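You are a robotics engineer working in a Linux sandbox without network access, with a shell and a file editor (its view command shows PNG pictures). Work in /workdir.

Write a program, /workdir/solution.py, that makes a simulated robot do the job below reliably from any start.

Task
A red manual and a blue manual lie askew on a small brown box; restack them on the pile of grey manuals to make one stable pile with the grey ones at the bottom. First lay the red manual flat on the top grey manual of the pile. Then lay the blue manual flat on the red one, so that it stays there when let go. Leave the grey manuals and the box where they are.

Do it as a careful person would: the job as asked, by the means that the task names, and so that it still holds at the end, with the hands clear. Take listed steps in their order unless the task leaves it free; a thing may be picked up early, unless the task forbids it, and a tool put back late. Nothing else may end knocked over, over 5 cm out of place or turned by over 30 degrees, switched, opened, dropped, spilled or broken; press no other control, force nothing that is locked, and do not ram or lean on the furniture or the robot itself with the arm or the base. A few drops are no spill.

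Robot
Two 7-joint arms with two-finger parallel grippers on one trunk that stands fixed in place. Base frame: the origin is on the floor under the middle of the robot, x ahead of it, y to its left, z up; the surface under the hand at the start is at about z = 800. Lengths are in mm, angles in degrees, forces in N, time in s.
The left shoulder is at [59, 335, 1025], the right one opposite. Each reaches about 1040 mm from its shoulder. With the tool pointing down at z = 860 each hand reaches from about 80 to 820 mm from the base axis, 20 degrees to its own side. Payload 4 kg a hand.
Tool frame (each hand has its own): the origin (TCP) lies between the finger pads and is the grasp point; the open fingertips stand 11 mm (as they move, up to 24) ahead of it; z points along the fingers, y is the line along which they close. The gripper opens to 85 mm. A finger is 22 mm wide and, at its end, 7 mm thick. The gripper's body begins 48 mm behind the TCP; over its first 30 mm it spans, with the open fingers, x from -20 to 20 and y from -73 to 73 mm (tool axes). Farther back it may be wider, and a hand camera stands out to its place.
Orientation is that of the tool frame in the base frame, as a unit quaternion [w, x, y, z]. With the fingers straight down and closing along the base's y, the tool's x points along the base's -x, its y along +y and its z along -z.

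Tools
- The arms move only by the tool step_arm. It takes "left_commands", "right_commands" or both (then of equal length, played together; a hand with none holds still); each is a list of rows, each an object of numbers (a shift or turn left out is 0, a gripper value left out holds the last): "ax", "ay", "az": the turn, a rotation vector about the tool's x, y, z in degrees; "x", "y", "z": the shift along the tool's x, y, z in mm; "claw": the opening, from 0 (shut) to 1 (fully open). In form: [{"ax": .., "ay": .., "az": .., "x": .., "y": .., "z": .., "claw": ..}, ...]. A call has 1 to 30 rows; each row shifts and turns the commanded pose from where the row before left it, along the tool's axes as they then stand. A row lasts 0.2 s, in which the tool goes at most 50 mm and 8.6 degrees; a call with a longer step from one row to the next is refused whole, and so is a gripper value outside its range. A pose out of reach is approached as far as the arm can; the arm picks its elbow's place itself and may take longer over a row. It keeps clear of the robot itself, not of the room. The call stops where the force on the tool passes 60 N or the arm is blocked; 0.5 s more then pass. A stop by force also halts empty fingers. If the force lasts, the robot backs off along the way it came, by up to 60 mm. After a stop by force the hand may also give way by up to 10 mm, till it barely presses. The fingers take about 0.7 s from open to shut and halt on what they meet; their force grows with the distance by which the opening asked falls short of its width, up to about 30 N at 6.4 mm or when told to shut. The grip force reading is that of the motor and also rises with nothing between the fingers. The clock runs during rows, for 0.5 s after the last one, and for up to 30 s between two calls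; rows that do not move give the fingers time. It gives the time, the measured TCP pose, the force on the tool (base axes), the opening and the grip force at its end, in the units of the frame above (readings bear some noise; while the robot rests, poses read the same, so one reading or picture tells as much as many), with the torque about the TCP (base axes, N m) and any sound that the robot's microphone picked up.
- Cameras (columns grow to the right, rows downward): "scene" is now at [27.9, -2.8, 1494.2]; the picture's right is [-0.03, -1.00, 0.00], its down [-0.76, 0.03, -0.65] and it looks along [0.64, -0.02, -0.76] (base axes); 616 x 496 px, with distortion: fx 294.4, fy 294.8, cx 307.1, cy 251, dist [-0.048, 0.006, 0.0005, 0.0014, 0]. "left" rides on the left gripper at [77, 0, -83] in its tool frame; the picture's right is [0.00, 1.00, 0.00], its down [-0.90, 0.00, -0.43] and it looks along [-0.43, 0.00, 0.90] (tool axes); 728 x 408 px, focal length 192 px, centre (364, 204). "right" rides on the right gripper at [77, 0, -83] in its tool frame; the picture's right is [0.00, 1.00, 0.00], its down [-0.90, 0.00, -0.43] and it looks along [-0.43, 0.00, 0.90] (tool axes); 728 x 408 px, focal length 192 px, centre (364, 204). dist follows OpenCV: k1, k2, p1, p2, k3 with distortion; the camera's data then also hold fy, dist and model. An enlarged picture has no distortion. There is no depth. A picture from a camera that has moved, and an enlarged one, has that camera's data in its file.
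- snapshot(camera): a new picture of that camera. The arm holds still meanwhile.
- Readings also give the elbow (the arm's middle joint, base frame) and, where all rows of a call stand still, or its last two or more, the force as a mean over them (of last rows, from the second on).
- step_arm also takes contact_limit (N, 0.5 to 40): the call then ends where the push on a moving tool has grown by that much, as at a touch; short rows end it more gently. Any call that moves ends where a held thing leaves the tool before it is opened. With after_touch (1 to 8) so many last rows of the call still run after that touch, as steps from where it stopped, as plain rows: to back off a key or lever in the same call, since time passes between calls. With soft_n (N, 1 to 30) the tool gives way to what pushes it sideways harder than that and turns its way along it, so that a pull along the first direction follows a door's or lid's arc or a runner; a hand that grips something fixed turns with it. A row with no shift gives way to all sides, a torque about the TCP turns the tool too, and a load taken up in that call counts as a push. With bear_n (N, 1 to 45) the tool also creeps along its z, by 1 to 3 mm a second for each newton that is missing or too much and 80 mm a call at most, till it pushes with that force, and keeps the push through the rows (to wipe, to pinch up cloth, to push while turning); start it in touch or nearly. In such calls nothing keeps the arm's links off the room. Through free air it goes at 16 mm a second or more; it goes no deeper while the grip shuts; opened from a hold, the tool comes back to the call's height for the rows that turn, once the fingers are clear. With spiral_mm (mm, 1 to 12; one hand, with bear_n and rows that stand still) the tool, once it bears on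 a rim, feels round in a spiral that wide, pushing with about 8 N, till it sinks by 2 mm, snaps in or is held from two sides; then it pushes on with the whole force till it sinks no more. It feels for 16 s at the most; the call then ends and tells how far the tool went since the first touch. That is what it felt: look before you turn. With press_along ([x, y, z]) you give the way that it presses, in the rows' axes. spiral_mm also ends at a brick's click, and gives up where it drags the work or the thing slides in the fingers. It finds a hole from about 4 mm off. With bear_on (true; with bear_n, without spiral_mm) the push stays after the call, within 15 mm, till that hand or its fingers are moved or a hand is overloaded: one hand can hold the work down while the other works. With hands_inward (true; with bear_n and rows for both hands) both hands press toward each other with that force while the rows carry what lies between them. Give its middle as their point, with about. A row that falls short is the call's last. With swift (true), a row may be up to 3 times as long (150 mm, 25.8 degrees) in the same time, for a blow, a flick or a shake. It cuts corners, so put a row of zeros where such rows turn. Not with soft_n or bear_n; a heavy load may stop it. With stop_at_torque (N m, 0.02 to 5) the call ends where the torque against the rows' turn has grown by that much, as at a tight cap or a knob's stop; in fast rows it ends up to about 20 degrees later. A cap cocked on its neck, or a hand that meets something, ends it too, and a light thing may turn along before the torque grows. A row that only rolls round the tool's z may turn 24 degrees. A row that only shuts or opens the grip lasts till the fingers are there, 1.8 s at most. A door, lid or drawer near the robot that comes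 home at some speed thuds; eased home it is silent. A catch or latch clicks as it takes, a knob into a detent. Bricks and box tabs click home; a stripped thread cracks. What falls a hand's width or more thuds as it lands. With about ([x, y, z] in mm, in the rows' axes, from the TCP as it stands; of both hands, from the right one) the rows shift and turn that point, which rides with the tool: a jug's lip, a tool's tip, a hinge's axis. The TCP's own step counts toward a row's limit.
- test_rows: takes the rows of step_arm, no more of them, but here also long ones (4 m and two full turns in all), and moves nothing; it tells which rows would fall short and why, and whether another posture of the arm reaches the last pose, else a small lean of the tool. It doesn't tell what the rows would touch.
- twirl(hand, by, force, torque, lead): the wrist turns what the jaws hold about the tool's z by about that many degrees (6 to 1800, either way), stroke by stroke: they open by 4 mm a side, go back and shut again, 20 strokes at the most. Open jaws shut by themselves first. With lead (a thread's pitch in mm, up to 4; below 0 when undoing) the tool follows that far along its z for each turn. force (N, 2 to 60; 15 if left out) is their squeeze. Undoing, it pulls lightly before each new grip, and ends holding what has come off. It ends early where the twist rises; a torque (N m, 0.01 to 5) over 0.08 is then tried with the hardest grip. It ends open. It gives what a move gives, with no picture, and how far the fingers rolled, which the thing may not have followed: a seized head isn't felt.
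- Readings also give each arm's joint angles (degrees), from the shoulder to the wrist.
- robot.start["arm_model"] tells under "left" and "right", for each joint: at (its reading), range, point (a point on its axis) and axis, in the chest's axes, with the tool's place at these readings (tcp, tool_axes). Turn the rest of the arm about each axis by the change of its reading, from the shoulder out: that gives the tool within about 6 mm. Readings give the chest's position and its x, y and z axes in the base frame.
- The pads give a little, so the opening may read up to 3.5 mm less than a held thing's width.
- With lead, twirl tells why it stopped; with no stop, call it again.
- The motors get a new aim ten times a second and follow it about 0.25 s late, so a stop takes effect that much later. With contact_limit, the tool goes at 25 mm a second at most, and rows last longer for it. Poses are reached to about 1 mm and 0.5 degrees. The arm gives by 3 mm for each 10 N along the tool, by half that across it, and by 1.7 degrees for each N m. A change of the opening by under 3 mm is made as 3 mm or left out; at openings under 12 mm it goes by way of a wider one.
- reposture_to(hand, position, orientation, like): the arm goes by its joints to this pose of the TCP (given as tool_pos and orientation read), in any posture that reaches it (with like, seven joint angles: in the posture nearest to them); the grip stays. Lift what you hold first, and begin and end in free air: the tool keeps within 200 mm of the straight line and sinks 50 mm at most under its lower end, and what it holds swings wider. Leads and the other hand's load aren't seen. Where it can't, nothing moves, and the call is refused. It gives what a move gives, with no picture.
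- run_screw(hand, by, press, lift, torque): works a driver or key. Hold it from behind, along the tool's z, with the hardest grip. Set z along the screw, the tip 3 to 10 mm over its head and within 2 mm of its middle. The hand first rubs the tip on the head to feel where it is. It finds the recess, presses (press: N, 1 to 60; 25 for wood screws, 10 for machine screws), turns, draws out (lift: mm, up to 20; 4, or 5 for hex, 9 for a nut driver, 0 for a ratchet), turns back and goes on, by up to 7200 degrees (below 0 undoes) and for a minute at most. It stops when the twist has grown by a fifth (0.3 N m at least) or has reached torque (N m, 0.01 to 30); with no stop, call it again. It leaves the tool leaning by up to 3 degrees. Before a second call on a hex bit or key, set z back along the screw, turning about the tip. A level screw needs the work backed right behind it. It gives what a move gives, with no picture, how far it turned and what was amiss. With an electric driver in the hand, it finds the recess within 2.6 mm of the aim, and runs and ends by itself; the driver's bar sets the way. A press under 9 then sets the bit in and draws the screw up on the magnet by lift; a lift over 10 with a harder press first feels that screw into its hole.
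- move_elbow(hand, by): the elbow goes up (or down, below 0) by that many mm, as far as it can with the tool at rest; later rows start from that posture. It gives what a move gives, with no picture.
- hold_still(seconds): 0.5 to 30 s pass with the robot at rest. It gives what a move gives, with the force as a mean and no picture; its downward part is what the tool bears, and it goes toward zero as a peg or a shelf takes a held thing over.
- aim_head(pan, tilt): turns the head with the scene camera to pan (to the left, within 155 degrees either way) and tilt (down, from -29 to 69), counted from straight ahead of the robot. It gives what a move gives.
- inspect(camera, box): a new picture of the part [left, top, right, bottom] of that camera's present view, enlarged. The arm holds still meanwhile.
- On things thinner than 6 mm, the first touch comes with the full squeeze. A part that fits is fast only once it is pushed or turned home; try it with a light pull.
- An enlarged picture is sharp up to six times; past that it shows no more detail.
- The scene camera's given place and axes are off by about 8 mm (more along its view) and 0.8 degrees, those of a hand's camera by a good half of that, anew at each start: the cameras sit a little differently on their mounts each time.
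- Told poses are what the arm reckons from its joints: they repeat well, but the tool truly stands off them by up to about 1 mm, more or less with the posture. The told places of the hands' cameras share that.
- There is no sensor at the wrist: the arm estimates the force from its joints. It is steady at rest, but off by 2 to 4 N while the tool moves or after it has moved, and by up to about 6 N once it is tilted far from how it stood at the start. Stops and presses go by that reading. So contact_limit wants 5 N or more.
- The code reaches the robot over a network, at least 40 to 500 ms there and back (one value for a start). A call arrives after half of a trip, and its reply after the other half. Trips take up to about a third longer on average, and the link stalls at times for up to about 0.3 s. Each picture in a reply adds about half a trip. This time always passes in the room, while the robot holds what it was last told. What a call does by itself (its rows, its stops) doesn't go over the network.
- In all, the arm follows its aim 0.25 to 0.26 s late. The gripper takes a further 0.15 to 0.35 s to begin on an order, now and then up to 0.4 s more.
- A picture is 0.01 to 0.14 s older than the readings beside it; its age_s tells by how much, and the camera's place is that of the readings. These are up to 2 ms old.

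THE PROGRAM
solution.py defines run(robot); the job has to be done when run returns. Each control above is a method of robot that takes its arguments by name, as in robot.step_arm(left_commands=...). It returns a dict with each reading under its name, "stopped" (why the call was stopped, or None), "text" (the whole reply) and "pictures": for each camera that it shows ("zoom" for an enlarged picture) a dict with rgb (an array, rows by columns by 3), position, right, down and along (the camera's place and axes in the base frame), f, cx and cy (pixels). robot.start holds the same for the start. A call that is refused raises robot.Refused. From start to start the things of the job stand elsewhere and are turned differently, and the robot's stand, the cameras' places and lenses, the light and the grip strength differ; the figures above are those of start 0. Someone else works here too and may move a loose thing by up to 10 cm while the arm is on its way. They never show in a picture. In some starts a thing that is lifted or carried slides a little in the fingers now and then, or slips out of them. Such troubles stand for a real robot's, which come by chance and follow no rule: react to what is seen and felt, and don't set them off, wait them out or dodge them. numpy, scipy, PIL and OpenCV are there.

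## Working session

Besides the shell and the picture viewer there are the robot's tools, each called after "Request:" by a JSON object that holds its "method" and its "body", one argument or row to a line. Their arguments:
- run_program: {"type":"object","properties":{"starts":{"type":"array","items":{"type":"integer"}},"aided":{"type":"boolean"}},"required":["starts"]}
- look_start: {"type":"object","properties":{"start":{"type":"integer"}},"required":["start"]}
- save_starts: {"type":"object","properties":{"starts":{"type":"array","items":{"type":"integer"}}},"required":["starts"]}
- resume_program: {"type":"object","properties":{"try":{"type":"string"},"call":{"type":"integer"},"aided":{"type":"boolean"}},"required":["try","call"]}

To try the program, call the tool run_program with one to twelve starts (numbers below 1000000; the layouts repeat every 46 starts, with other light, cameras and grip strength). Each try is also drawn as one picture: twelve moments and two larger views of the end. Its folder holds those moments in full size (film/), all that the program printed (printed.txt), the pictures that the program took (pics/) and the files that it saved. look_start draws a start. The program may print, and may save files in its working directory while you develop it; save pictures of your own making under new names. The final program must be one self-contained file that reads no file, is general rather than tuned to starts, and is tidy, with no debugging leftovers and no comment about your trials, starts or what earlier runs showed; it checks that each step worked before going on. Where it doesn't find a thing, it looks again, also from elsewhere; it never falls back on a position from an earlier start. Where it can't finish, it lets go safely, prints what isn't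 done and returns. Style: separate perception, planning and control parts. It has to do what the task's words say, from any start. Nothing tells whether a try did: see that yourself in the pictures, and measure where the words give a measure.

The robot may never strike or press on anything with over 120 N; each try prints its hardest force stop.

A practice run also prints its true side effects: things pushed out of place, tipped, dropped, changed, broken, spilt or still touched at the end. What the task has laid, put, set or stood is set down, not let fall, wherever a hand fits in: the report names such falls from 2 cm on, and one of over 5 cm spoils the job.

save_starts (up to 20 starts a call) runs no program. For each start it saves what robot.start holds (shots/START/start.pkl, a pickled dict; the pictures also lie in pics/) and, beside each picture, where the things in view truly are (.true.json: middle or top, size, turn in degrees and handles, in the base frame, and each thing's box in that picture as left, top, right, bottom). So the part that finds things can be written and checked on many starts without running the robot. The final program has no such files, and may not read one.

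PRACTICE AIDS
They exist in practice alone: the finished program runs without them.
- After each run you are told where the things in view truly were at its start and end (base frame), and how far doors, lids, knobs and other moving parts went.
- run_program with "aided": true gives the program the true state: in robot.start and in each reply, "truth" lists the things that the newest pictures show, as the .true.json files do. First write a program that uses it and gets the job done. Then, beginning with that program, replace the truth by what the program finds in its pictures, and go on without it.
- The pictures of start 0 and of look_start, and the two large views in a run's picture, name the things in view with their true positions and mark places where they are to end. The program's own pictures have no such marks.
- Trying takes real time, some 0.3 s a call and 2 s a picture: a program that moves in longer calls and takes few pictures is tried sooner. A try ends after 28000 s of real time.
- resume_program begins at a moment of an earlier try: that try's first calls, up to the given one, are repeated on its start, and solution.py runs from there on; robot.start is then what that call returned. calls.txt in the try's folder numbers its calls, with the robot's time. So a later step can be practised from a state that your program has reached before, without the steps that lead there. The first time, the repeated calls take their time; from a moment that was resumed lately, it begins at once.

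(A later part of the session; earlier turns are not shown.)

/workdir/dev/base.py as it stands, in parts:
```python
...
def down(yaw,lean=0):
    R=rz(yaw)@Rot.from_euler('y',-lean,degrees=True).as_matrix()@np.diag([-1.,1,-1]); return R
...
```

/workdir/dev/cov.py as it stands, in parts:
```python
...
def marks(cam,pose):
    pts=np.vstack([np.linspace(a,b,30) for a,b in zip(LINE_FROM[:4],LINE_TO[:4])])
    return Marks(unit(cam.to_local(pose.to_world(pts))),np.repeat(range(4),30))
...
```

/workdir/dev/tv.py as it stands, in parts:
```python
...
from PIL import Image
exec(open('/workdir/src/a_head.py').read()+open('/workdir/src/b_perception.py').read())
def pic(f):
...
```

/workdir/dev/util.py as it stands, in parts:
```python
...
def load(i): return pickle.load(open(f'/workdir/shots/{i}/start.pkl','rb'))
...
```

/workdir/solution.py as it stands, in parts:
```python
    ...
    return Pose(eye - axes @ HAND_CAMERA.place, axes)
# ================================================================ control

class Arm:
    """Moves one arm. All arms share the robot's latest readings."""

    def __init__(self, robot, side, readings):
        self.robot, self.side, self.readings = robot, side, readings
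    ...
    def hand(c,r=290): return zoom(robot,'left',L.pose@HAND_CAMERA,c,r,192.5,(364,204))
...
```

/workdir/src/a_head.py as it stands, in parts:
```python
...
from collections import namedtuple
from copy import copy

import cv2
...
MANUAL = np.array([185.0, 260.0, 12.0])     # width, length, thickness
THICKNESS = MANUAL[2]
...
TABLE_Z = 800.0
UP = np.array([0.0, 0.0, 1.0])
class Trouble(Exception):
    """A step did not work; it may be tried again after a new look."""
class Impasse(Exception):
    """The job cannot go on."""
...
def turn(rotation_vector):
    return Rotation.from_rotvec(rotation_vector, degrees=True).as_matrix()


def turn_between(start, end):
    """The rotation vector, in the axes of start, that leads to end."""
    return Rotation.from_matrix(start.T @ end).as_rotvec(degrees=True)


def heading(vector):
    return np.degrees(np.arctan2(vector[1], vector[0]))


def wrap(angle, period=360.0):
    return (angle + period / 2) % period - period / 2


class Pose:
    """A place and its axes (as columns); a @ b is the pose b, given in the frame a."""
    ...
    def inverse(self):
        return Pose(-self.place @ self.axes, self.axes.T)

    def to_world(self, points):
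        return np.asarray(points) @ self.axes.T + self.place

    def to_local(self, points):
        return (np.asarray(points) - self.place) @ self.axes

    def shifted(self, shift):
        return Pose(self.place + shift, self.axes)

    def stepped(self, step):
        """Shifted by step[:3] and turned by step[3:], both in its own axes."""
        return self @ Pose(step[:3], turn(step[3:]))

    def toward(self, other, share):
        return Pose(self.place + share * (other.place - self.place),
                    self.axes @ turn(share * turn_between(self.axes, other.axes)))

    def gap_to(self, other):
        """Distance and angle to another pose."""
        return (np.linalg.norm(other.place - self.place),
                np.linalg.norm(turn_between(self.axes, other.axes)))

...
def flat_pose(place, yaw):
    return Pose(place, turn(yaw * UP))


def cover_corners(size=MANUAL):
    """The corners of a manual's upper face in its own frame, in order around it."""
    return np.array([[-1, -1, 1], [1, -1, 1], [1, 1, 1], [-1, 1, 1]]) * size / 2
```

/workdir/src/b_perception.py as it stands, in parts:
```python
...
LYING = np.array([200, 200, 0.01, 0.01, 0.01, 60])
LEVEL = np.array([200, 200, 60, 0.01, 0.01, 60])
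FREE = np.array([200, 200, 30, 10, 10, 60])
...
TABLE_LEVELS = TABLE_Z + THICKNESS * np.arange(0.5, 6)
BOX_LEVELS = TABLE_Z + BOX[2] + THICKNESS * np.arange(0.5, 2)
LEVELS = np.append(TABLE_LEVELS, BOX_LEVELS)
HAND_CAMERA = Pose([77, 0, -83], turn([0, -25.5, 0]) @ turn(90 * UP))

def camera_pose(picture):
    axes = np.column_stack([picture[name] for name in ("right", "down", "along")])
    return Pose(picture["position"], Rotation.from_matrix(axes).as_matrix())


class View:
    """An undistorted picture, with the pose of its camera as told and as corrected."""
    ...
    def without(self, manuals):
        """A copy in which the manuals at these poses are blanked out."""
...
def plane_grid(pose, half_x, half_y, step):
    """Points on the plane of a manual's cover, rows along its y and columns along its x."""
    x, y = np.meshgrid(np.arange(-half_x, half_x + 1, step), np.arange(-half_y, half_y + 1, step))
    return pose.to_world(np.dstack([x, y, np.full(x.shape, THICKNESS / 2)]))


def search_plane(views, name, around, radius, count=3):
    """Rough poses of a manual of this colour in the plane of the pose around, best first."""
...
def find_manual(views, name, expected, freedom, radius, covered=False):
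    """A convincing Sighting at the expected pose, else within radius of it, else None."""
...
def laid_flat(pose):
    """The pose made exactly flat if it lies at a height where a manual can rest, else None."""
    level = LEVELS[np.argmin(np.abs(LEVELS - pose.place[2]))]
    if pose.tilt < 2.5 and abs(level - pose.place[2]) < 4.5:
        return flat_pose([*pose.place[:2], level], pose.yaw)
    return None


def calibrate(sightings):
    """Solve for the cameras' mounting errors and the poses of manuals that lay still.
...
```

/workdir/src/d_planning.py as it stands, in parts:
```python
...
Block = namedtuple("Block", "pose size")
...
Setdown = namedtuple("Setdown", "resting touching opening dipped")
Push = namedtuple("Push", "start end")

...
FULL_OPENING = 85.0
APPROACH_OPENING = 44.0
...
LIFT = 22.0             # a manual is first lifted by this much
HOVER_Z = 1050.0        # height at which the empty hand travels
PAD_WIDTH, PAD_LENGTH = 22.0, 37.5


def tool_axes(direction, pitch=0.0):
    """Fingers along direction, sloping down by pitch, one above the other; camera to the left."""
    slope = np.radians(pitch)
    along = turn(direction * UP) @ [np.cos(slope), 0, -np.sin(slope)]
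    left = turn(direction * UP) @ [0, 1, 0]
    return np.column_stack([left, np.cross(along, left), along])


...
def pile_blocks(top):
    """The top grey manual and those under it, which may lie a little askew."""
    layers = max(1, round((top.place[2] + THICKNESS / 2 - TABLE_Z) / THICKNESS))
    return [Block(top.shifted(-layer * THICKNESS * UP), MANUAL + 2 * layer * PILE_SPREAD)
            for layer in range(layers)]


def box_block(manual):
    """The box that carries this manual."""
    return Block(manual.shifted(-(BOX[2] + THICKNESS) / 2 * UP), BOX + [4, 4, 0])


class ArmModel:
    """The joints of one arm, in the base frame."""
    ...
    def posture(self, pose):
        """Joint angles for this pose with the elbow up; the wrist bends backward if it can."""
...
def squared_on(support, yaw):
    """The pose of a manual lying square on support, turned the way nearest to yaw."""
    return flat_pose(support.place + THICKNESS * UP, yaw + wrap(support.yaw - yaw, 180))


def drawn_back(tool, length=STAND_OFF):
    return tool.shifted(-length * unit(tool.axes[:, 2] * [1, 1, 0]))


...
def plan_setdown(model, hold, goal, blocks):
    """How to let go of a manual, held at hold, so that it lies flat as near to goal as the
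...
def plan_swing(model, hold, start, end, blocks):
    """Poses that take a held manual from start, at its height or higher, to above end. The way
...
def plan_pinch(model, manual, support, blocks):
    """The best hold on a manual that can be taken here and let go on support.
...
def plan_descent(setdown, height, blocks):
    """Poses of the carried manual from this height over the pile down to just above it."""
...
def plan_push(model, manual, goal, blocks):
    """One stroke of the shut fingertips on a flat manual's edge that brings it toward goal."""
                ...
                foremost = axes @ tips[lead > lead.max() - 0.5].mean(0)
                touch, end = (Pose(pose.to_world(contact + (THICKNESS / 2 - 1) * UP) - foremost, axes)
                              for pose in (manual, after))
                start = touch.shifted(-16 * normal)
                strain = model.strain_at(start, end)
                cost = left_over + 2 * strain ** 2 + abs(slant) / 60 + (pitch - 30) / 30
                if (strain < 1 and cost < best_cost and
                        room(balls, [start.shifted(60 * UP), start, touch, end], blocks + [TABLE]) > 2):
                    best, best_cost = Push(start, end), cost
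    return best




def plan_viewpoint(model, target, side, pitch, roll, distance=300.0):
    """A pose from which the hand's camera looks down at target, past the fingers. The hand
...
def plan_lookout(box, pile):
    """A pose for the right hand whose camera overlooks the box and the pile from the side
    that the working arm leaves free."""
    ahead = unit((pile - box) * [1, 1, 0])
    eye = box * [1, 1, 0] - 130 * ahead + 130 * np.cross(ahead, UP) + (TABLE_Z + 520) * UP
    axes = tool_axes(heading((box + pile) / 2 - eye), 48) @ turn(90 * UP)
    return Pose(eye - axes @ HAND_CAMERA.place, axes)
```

```bash
cd /workdir; cat > src/c_eyes.py <<'EOF'


class Eyes:
    """Takes pictures and finds manuals in them. The head's camera and the resting right hand's
    camera watch the work from two sides; the left hand's camera ties them to the left hand."""

    WATCHING = ("scene", "right")
    HEAD_TURNS = ((0, 0), (30, -8), (-30, -8))

    def __init__(self, robot, arms):
        self.robot, self.arms = robot, arms
        self.lenses = robot.start["pictures"]
        self.head = camera_pose(self.lenses["scene"])
        self.head_turn = (0, 0)
        self.mount_errors = dict.fromkeys(self.lenses, np.zeros(6))

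    def picture(self, camera, box):
        reply = self.robot.inspect(camera=camera, box=[int(side) for side in box])
        return View(camera, reply["pictures"]["zoom"], self.mount_errors[camera])

    def overview(self, camera):
        view = self.picture(camera, [0, 0, *self.lenses[camera]["rgb"].shape[1::-1]])
        if camera == "scene":
            self.head = view.told
        return view

    def close_up(self, camera, place, radius):
        """An enlarged picture of what lies within radius of place."""
        lens = self.lenses[camera]
        eye = self.head if camera == "scene" else self.arms[camera].pose @ HAND_CAMERA
        ring = eye.to_local(place + radius * turn(np.outer(np.arange(0, 360, 30), UP))[..., 0])
        pixels = [lens["cx"], lens["cy"]] + lens["f"] * ring[:, :2] / np.maximum(ring[:, 2:], 50)
        size = np.array(lens["rgb"].shape[1::-1])
        low = np.clip(pixels.min(0), 0, size - 60)
        return self.picture(camera, [*low, *np.clip(pixels.max(0), low + 60, size)])

    def look(self, place, radius=CLOSE_RADIUS):
        return [self.close_up(camera, place, radius) for camera in self.WATCHING]

    def turn_head(self, by):
        if by != self.head_turn:
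            pan, tilt = np.add(self.robot.start["head pan, tilt"], by)
            self.robot.aim_head(pan=float(pan), tilt=float(tilt))
            self.head_turn = by

    def discover(self, name, level):
        """Roughly where a manual lies at this height anywhere before the robot, or None."""
        for by in self.HEAD_TURNS:
            self.turn_head(by)
            views = [self.overview("scene")]
            for guess in search_plane(views, name, Pose([*WORKSPACE_MIDDLE, level]), 750, count=6):
                close = [self.close_up("scene", guess.place, CLOSE_RADIUS + 30)]
                sighting = find_manual(close, name, guess, LEVEL, 50)
                if sighting:
                    return sighting.pose
        return None

    def sightings(self, camera, place, manuals):
        """Those of the manuals that one camera shows well as it looks at place."""
        views = [self.close_up(camera, place, CLOSE_RADIUS + 30)]
        found = [(name, find_manual(views, name, pose, LEVEL, 60)) for name, pose in manuals.items()]
        return [(name, sighting) for name, sighting in found if sighting]

    def locate(self, name, expected, above=(), views=None):
        """The pose of an open-lying or held manual near where it is expected, or None.
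        The manuals above may hide a part of it."""
        for radius in (CLOSE_RADIUS, WIDE_RADIUS):
            views = [view.without(above) for view in views or self.look(expected.place, radius)]
            sighting = find_manual(views, name, expected, FREE, radius - 170)
            if sighting:
                return sighting.pose
            views = None
        return None

    def locate_covered(self, name, expected, above, views=None):
        """The pose of a manual that lies flat under others, or None."""
        views = [view.without(above) for view in views or self.look(expected.place)]
        sighting = find_manual(views, name, expected, LYING, 110, covered=True)
        return sighting and sighting.pose

    def rediscover(self, name):
        """Search the whole table, with both cameras, for a manual that isn't where it was."""
        views = [self.overview(camera) for camera in self.WATCHING]
        for level in (TABLE_LEVELS[0], TABLE_LEVELS[3], BOX_LEVELS[0]):
            for guess in search_plane(views, name, Pose([*WORKSPACE_MIDDLE, level]), 750, count=2):
                sighting = find_manual(self.look(guess.place, CLOSE_RADIUS + 40), name, guess, FREE, 60)
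                if sighting:
                    return sighting.pose
        return None


EOF
python3 - <<'EOF'
p='/workdir/src/b_perception.py'; s=open(p).read()
s=s.replace('''HAND_CAMERA = Pose(''','''WORKSPACE_MIDDLE = (700.0, 50.0)
CLOSE_RADIUS, WIDE_RADIUS = 220.0, 330.0    # what is shown around a manual's expected place
HAND_CAMERA = Pose(''')
open(p,'w').write(s)
EOF
cat > src/e_control.py <<'EOF'


# ================================================================ control

class Arm:
    """Moves one arm. All arms share the robot's latest readings."""

    def __init__(self, robot, side, readings):
        self.robot, self.side, self.readings = robot, side, readings
        self.model = ArmModel(robot.start, side)

    def read(self, name):
        return self.readings[f"{self.side}_{name}"]

    @property
    def pose(self):
        w, x, y, z = self.read("orientation")
        return Pose(self.read("tool_pos"), Rotation.from_quat([x, y, z, w]).as_matrix())

    @property
    def opening(self):
        return self.read("gripper_width")

    @property
    def holds_one_manual(self):
        return abs(self.opening - THICKNESS) < 5

    def call(self, control, **arguments):
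        """Run one of the robot's controls; raises Trouble if it is refused or stopped."""
        try:
            reply = control(**arguments)
        except self.robot.Refused as refusal:
            raise Trouble(f"refused: {refusal}") from refusal
        self.readings.update(reply)
        if reply["stopped"]:
            raise Trouble(f"stopped: {reply['stopped']}")

    def play(self, rows, **options):
        self.call(self.robot.step_arm, **{f"{self.side}_commands": rows}, **options)

    def check_arrival(self, goal):
        distance, angle = self.pose.gap_to(goal)
        if distance > 8 or angle > 4:
            raise Trouble(f"the {self.side} hand fell short")

    def move(self, *poses, speed=150.0, spin=35.0, **options):
        """Go through the poses, easing in and out."""
        corners = [self.pose, *poses]
        times = np.cumsum([0] + [max(*np.divide(a.gap_to(b), (speed, spin)), 1e-3)
                                 for a, b in zip(corners, poses)])
        count = int(np.ceil(times[-1] / ROW_TIME * np.pi / 2))
        eased = times[-1] * (1 - np.cos(np.linspace(0, np.pi, count + 1)[1:])) / 2
        legs = np.minimum(np.interp(eased, times, np.arange(len(corners))), len(poses) - 1e-9)
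        path = [corners[int(leg)].toward(poses[int(leg)], leg % 1) for leg in legs] + [poses[-1]]
        while path:
            batch, path = (path, []) if len(path) <= 30 else (path[:20], path[20:])
            rows = []
            for before, after in zip([self.pose] + batch, batch):
                step = [*before.to_local(after.place), *turn_between(before.axes, after.axes)]
                rows.append(dict(zip(("x", "y", "z", "ax", "ay", "az"), map(float, step))))
            self.play(rows, **options)
            self.check_arrival(batch[-1])

    def creep(self, goal):
        """Go slowly to a pose near things; a touch that comes well before it is a Trouble."""
        try:
            self.move(goal, speed=30, spin=12, contact_limit=TOUCH_FORCE)
        except Trouble:
            self.check_arrival(goal)

    def raise_elbow(self):
        if abs(self.read("joint angles")[2]) > 22:
            self.call(self.robot.move_elbow, hand=self.side, by=150)

    def travel(self, goal):
        """Take the empty hand to a pose high above the table, in a posture with the elbow up."""
        here = self.pose
        if here.place[2] < HOVER_Z - 10:
            self.move(here.shifted((HOVER_Z - here.place[2]) * UP))
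        x, y, z, w = map(float, Rotation.from_matrix(goal.axes).as_quat())
        try:
            self.call(self.robot.reposture_to, hand=self.side, position=goal.place.tolist(),
                      orientation=[w, x, y, z], like=self.model.posture(goal))
            self.check_arrival(goal)
        except Trouble:
            self.move(goal)

    def open_to(self, opening, stages=1):
        widths = np.linspace(self.opening, opening, stages + 1)[1:]
        self.play([{"claw": float(np.clip(width / FULL_OPENING, 0, 1))} for width in widths])
EOF
python3 - <<'EOF'
p='/workdir/src/e_control.py'; s=open(p).read()
s=s.replace('''# ================================================================ control
''','''# ================================================================ control

ROW_TIME = 0.2
TOUCH_FORCE = 13.0

''')
open(p,'w').write(s)
p='/workdir/src/d_planning.py'; s=open(p).read()
s=s.replace('''def drawn_back(''','''def lies_on(manual, support):
    """Whether a manual lies flat on support with its middle well inside it."""
    offset = support.to_local(manual.place)
    return (manual.tilt < 1 and abs(offset[2] - THICKNESS) < 3 and
            (np.abs(offset[:2]) < MANUAL[:2] / 2 - 12).all())


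def misfit(manual, support):
    """How far a manual is from lying square on support: mm aside and degrees askew."""
    return squared_on(support, manual.yaw).gap_to(manual)


def overlap(manual, other):
    """Whether two manuals lie at least partly over one another."""
    points = other.to_local(plane_grid(manual, *(MANUAL[:2] / 2 - 20), 20.0))
    return (np.abs(points[..., :2]) < MANUAL[:2] / 2).all(2).any()


def hover_over(tool):
    """Where the hand waits above a pose, tipped forward a little."""
    pitch = max(10.0, -np.degrees(np.arcsin(tool.axes[2, 2])))
    return Pose([*tool.place[:2], HOVER_Z - 20], tool_axes(heading(tool.axes[:, 2]), pitch))


def drawn_back(''')
s=s.replace('''PAD_WIDTH, PAD_LENGTH = 22.0, 37.5
''','''PAD_WIDTH, PAD_LENGTH = 22.0, 37.5
''')
open(p,'w').write(s)
EOF
cat > src/f_job.py <<'EOF'


# ================================================================ the job

LEFT_ASIDE = Pose([480, 560, 1060], tool_axes(-15, 25) @ turn(90 * UP))
RIGHT_ASIDE = Pose([300, -480, 1200], tool_axes(-35, 90) @ turn(-90 * UP))
# Looks by the left hand's camera: at what, and the side, pitch, roll and distance of the hand.
VIEWPOINTS = (("grey", -30, 35, 90, 340), ("red", -40, 30, 0, 300),
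              ("red", 0, 45, 180, 300), ("red", -30, 35, 90, 300))
ROUNDS = 10             # steps, failed or not, that are spent on one manual
MOST_PUSHES = 3

# The manual in the fingers, the tool's pose in its frame, and where it was taken from.
Load = namedtuple("Load", "name hold origin")


class Job:
    def __init__(self, robot):
        readings = dict(robot.start)
        self.arm, self.lookout = Arm(robot, "left", readings), Arm(robot, "right", readings)
        self.eyes = Eyes(robot, {"left": self.arm, "right": self.lookout})
        self.poses = {}         # of the red, the blue and the top grey manual
        self.boxes = []         # where the box under the blue manual may stand
        self.handled = set()
        self.load = None

    # ---------------------------------------------------------------- knowing where things are

    def survey(self):
        """Find the manuals, post the right hand as a lookout and calibrate the cameras."""
        self.lookout.move(RIGHT_ASIDE, speed=200, spin=35)
        for _ in range(3):
            try:
                self.arm.travel(LEFT_ASIDE)
                self.calibrate_cameras({name: self.discover(name, level) for name, level in
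                                        (("red", BOX_LEVELS[1]), ("grey", TABLE_LEVELS[2]))})
                return
            except Trouble as trouble:
                print(f"Surveying again: {trouble}")
        raise Impasse("the manuals could not be surveyed")

    def discover(self, name, level):
        pose = self.eyes.discover(name, level)
        if pose is None:
            self.lookout.travel(RIGHT_ASIDE)
            self.arm.move(LEFT_ASIDE.shifted([-60, 60, 60]))
            raise Trouble(f"the {name} manual isn't in sight")
        return pose

    def calibrate_cameras(self, rough):
        def watch():
            return {(camera, name): sighting for camera in Eyes.WATCHING for name, pose in rough.items()
                    for _, sighting in self.eyes.sightings(camera, pose.place, {name: pose})}

        self.lookout.travel(plan_lookout(rough["red"].place, rough["grey"].place))
        before, sightings = watch(), []
        for name, *style in VIEWPOINTS:
            self.arm.move(plan_viewpoint(self.arm.model, rough[name].place, *style), speed=200)
            sightings += self.eyes.sightings("left", rough[name].place, rough)
        self.arm.move(LEFT_ASIDE, speed=200)
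        after = watch()
        if {name for _, name in before.keys() & after.keys()} != set(rough) or any(
                before[key].pose.gap_to(after[key].pose)[0] > 6 for key in before.keys() & after.keys()):
            raise Trouble("a manual has moved")
        sightings += [(name, sighting) for (_, name), sighting in after.items()]
        errors, poses, agreements = calibrate([
            (name, sighting._replace(pose=flat_pose([*sighting.pose.place[:2], START_LEVELS[name]],
                                                    sighting.pose.yaw)))
            for name, sighting in sightings])
        agreeing = [sighting.marks[0].view.name for (name, sighting), share in zip(sightings, agreements)
                    if name == "red" and share > 0.7]
        poses = {name: laid_flat(pose) for name, pose in poses.items()}
        if agreeing.count("left") < 2 or len(set(agreeing)) < 3 or None in poses.values():
            raise Trouble("the cameras don't agree")
        self.eyes.mount_errors.update(errors)
        self.poses = dict(poses, blue=poses["red"].shifted(-THICKNESS * UP))

    def update(self, name, views=None):
        """Look at a manual that isn't in the hand. Returns how far it is from where it was."""
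        old = self.poses[name]
        above = [pose for pose in self.poses.values() if pose.place[2] > old.place[2] + THICKNESS / 2]
        over = [pose for pose in above if overlap(old, pose)]
        unplaced = name == "blue" and not self.boxes
        if not over:
            new = self.eyes.locate(name, old, above, views) or self.eyes.rediscover(name)
            new = new and (laid_flat(new) or new)
        elif unplaced or not any(np.all(np.less(misfit(pose, old.shifted(
                (pose.place[2] - old.place[2] - THICKNESS) * UP)), (25, 6))) and
                pose.place[2] < old.place[2] + 2.5 * THICKNESS for pose in over):
            new = self.eyes.locate_covered(name, old, above, views) or (None if unplaced else old)
        else:
            new = old
        if new is None:
            raise Trouble(f"the {name} manual isn't in sight")
        self.poses[name] = new
        shift = np.linalg.norm(new.to_world(cover_corners()) - old.to_world(cover_corners()), axis=1).max()
        if name == "blue" and (unplaced or shift > 8 and name not in self.handled):
            self.boxes.append(box_block(new))
        return shift

    def observe(self):
        """Bring the poses of all manuals up to date, from the top down."""
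        views = None
        for name in sorted(self.poses, key=lambda name: -self.poses[name].place[2]):
            place = self.poses[name].place
            if views is None or np.linalg.norm(place - middle) > 70:
                views, middle = self.eyes.look(place, CLOSE_RADIUS + 20), place
            self.update(name, views)

    def confirm(self, name):
        if self.update(name) > 4:
            raise Trouble(f"the {name} manual has moved")

    def blocks(self, without):
        """What the hand and the manual that it handles must keep clear of."""
        return (pile_blocks(self.poses["grey"]) + self.boxes +
                [Block(self.poses[name], MANUAL) for name in ("red", "blue") if name != without])

    # ---------------------------------------------------------------- the steps

    def stack(self, name, below):
        """Make one manual lie flat and square on another."""
        pushes = 0
        for _ in range(ROUNDS):
            try:
                self.observe()
                manual, support = self.poses[name], self.poses[below]
                if not lies_on(manual, support):
                    self.transfer(name, below)
                    continue
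                aside, askew = misfit(manual, support)
                push = (aside > 4.5 or askew > 2) and pushes < MOST_PUSHES and plan_push(
                    self.arm.model, manual, squared_on(support, manual.yaw), self.blocks(name))
                if not push:
                    return
                pushes += 1
                self.push(name, push)
            except Trouble as trouble:
                print(f"Starting over with the {name} manual: {trouble}")
                self.stand_clear()
        raise Impasse(f"the {name} manual could not be laid on the {below} one")

    def transfer(self, name, below):
        manual = self.poses[name]
        plan = plan_pinch(self.arm.model, manual, self.poses[below], self.blocks(name))
        if plan is None:
            raise Impasse(f"there is no way to take the {name} manual where it lies")
        hold, goal = plan
        self.pinch(name, hold)
        self.set_down(self.carry(below, goal.yaw))

    def pinch(self, name, hold):
        waiting = drawn_back(self.poses[name] @ hold)
        self.arm.travel(hover_over(waiting))
        self.arm.open_to(APPROACH_OPENING)
        self.confirm(name)
        self.arm.move(waiting.shifted(50 * UP), waiting)
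        self.confirm(name)
        self.arm.creep((self.poses[name] @ hold).shifted(UP))
        self.handled.add(name)
        self.arm.open_to(0)
        if not self.arm.holds_one_manual:
            raise Trouble(f"the fingers shut to {self.arm.opening:.0f} mm")
        self.load = Load(name, hold, self.poses[name])

    def carry_through(self, poses, **pace):
        self.arm.move(*[pose @ self.load.hold for pose in poses], **pace)
        self.poses[self.load.name] = poses[-1]
        if not self.arm.holds_one_manual:
            raise Trouble("it slipped out of the fingers")

    def review_load(self, below, yaw):
        """See how the manual sits in the fingers and where it is to go; plan its setdown anew."""
        name, hold, _ = self.load
        expected = self.arm.pose @ hold.inverse()
        views = self.eyes.look(expected.place, CLOSE_RADIUS + 30)
        manual = self.eyes.locate(name, expected, views=views)
        if manual is None:
            raise Trouble("it can't be seen in the fingers")
        hold = manual.inverse() @ self.arm.pose
        if abs(hold.axes[2, 1]) > np.cos(np.radians(3)):        # a slight droop goes as it lands
            hold = Pose(hold.place * [1, 1, 0], tool_axes(heading(hold.axes[:, 2])))
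        self.load = self.load._replace(hold=hold)
        self.poses[name] = manual
        near = np.linalg.norm((self.poses[below].place - manual.place)[:2]) < 90
        self.update(below, views if near else None)
        self.poses[name] = self.arm.pose @ hold.inverse()
        for askew in (0, 8, -8, 16, -16, 28, -28):
            goal = squared_on(self.poses[below], yaw).stepped([0, 0, 0, 0, 0, askew])
            setdown = plan_setdown(self.arm.model, hold, goal, self.blocks(name))
            if setdown:
                return setdown
        raise Trouble("it can't be let go as it is held")

    def carry(self, below, yaw):
        """Bring the held manual to just above its place. Returns the Setdown."""
        name = self.load.name
        self.carry_through([self.load.origin.shifted(LIFT * UP)], speed=50)
        for share in (0.5, 1.0):
            setdown = self.review_load(below, yaw)
            swing = plan_swing(self.arm.model, self.load.hold, self.poses[name], setdown.resting,
                               self.blocks(name))
            if swing is None:
                raise Trouble("the way to the pile isn't free")
            self.carry_through(swing[0][:int(np.ceil(share * len(swing[0])))], speed=120, spin=25)
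            self.arm.raise_elbow()
        height = self.poses[name].place[2]
        for _ in range(4):
            setdown = self.review_load(below, yaw)
            descent = plan_descent(setdown, height, self.blocks(name))
            distance, angle = self.poses[name].gap_to(descent[-1])
            if distance < 15 and angle < 5:
                self.carry_through(descent[-1:], speed=40, spin=10)
                return setdown
            self.carry_through(descent, speed=60, spin=12)
        raise Trouble("it keeps shifting")

    def set_down(self, setdown):
        name, hold, _ = self.load
        self.arm.creep(setdown.touching @ hold)
        self.load, self.poses[name] = None, setdown.resting
        self.arm.open_to(setdown.opening, stages=3)
        for deeper in (0, 3, 6):
            dipped = setdown.dipped.shifted(-deeper * UP)
            self.arm.creep(dipped)
            self.update(name)
            self.arm.creep(drawn_back(dipped, 18))
            if self.update(name) < 6:
                break
        self.arm.move(drawn_back(dipped, 55), speed=60)
        self.arm.move(self.arm.pose.shifted(70 * UP))

    def push(self, name, push):
        above = push.start.shifted(45 * UP)
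        distance, angle = self.arm.pose.gap_to(above)
        if distance > 90 or angle > 35:
            self.arm.travel(hover_over(push.start))
        self.arm.open_to(0)
        self.arm.move(above)
        self.confirm(name)
        self.arm.creep(push.start)
        self.arm.creep(push.end)
        self.poses[name] = push.outcome
        self.arm.move(drawn_back(push.end, 12), drawn_back(push.end, 25).shifted(55 * UP), speed=80)

    def put_back(self):
        """Return the held manual to where it was taken from."""
        name, hold, origin = self.load
        manual = self.arm.pose @ hold.inverse()
        high = manual.shifted(max(0.0, origin.place[2] + LIFT - manual.place[2]) * UP)
        swing = plan_swing(self.arm.model, hold, high, origin, self.blocks(name))
        path = swing[0] if swing else [high.shifted(60 * UP), origin.shifted((60 + LIFT) * UP)]
        self.carry_through([high, *path, origin.shifted(LIFT * UP)], speed=100, spin=25)
        self.arm.creep(origin @ hold)
        self.poses[name] = origin

    def stand_clear(self):
        """Let go of what is held where it is borne, and take the hand out of the way."""
        try:
            if self.load and self.arm.holds_one_manual:
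                self.put_back()
        except Trouble as trouble:
            print(f"Setting it down where it is: {trouble}")
            with suppress(Trouble):
                self.arm.creep(self.arm.pose.shifted((TABLE_Z + 50 - self.arm.pose.place[2]) * UP))
        self.load = None
        if self.arm.pose.place[2] < HOVER_Z - 80:
            with suppress(Trouble):
                if 5 < self.arm.opening < APPROACH_OPENING - 5:
                    self.arm.open_to(APPROACH_OPENING)
                self.arm.creep(drawn_back(self.arm.pose))
        with suppress(Trouble):
            self.arm.travel(LEFT_ASIDE)

    def finish(self):
        """Take the hand away and see that the pile stays as it was laid."""
        self.arm.travel(LEFT_ASIDE)
        self.observe()
        return lies_on(self.poses["blue"], self.poses["red"]) and lies_on(self.poses["red"],
                                                                          self.poses["grey"])


def run(robot):
    job = Job(robot)
    undone = ["lay the red manual on the grey pile", "lay the blue manual on the red one"]
    try:
        job.survey()
        job.stack("red", below="grey")
        undone.pop(0)
        for _ in range(2):
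            job.stack("blue", below="red")
            if job.finish():
                print("Done: the red manual lies on the grey pile and the blue one on the red.")
                return
        raise Impasse("the pile didn't stay as it was laid")
    except (Trouble, Impasse) as trouble:
        job.stand_clear()
        print(f"Not done: {'; '.join(undone)} ({trouble}).")
EOF
python3 - <<'EOF'
p='/workdir/src/a_head.py'; s=open(p).read()
s=s.replace("from copy import copy\n","from contextlib import suppress\nfrom copy import copy\n"); open(p,'w').write(s)
p='/workdir/src/d_planning.py'; s=open(p).read()
s=s.replace('Push = namedtuple("Push", "start end")','Push = namedtuple("Push", "start end outcome")').replace("Push(start, end), cost","Push(start, end, after), cost"); open(p,'w').write(s)
p='/workdir/src/f_job.py'; s=open(p).read()
s=s.replace('''ROUNDS = 10 ''','''START_LEVELS = {"red": BOX_LEVELS[1], "grey": TABLE_LEVELS[2]}
ROUNDS = 10 ''').replace('''{name: self.discover(name, level) for name, level in
                                        (("red", BOX_LEVELS[1]), ("grey", TABLE_LEVELS[2]))})''','''{name: self.discover(name, level)
                                        for name, level in START_LEVELS.items()})''')
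open(p,'w').write(s)
EOF
cat >> dev/logwrap.py <<'EOF'
def _fmt(p): return 'None' if p is None else f"[{p.place[0]:.1f},{p.place[1]:.1f},{p.place[2]:.1f}]{p.yaw:.1f}/{p.tilt:.1f}"
def _trace(cls, name):
    f = getattr(cls, name)
    def g(self, *a, **k):
        log = (self.robot if hasattr(self, 'robot') else self.arm.robot)
        if cls is Job: log.txt.write(f"== {name} {[x for x in a if isinstance(x, str)]}\n")
        r = f(self, *a, **k)
        if cls is Eyes:
            note = ''
            if r is not None and log.truth:
                ms = [t for t in log.truth if t['name'] == 'lab manual']
                t = min(ms, key=lambda t: np.linalg.norm((t['centre'] - r.place) * [1, 1, 3]))
                e = np.r_[r.place - t['centre'], wrap(r.yaw - t['yaw'], 180)]
                note = f' err {e}'
                if name != 'discover' and np.abs(e).max() > 4: print('  BIG ERROR', log.n, name, a[0], e)
            if r is None and name != 'locate_covered': print('  NONE', log.n, name, a[0])
            log.txt.write(f"   -> {name} {a[0]} {_fmt(r)}{note}\n")
        return r
    setattr(cls, name, g)
for _n in ('discover', 'locate', 'locate_covered', 'rediscover'): _trace(Eyes, _n)
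for _n in ('pinch', 'carry', 'set_down', 'push', 'stand_clear', 'finish'): _trace(Job, _n)
EOF
cat > build.sh <<'EOF'
#!/bin/sh
cd /workdir; cat src/[a-f]_*.py > final.py
if [ "$1" = final ]; then cp final.py solution.py; else cat final.py dev/logwrap.py > solution.py; fi
python3 -c "import runpy; runpy.run_path('solution.py')" && wc -l final.py
EOF
chmod +x build.sh; ./build.sh; python3 -c "
import runpy,numpy as np
g=runpy.run_path('final.py'); print(g['RIGHT_ASIDE'].axes.round(2)); print((g['turn'](-35*g['UP'])@np.diag([-1.,1,-1])).round(2))"
```

```text
1307 final.py
[[-0.82  0.57  0.  ]
 [ 0.57  0.82 -0.  ]
 [-0.    0.   -1.  ]]
[[-0.82  0.57  0.  ]
 [ 0.57  0.82  0.  ]
 [ 0.    0.   -1.  ]]
```

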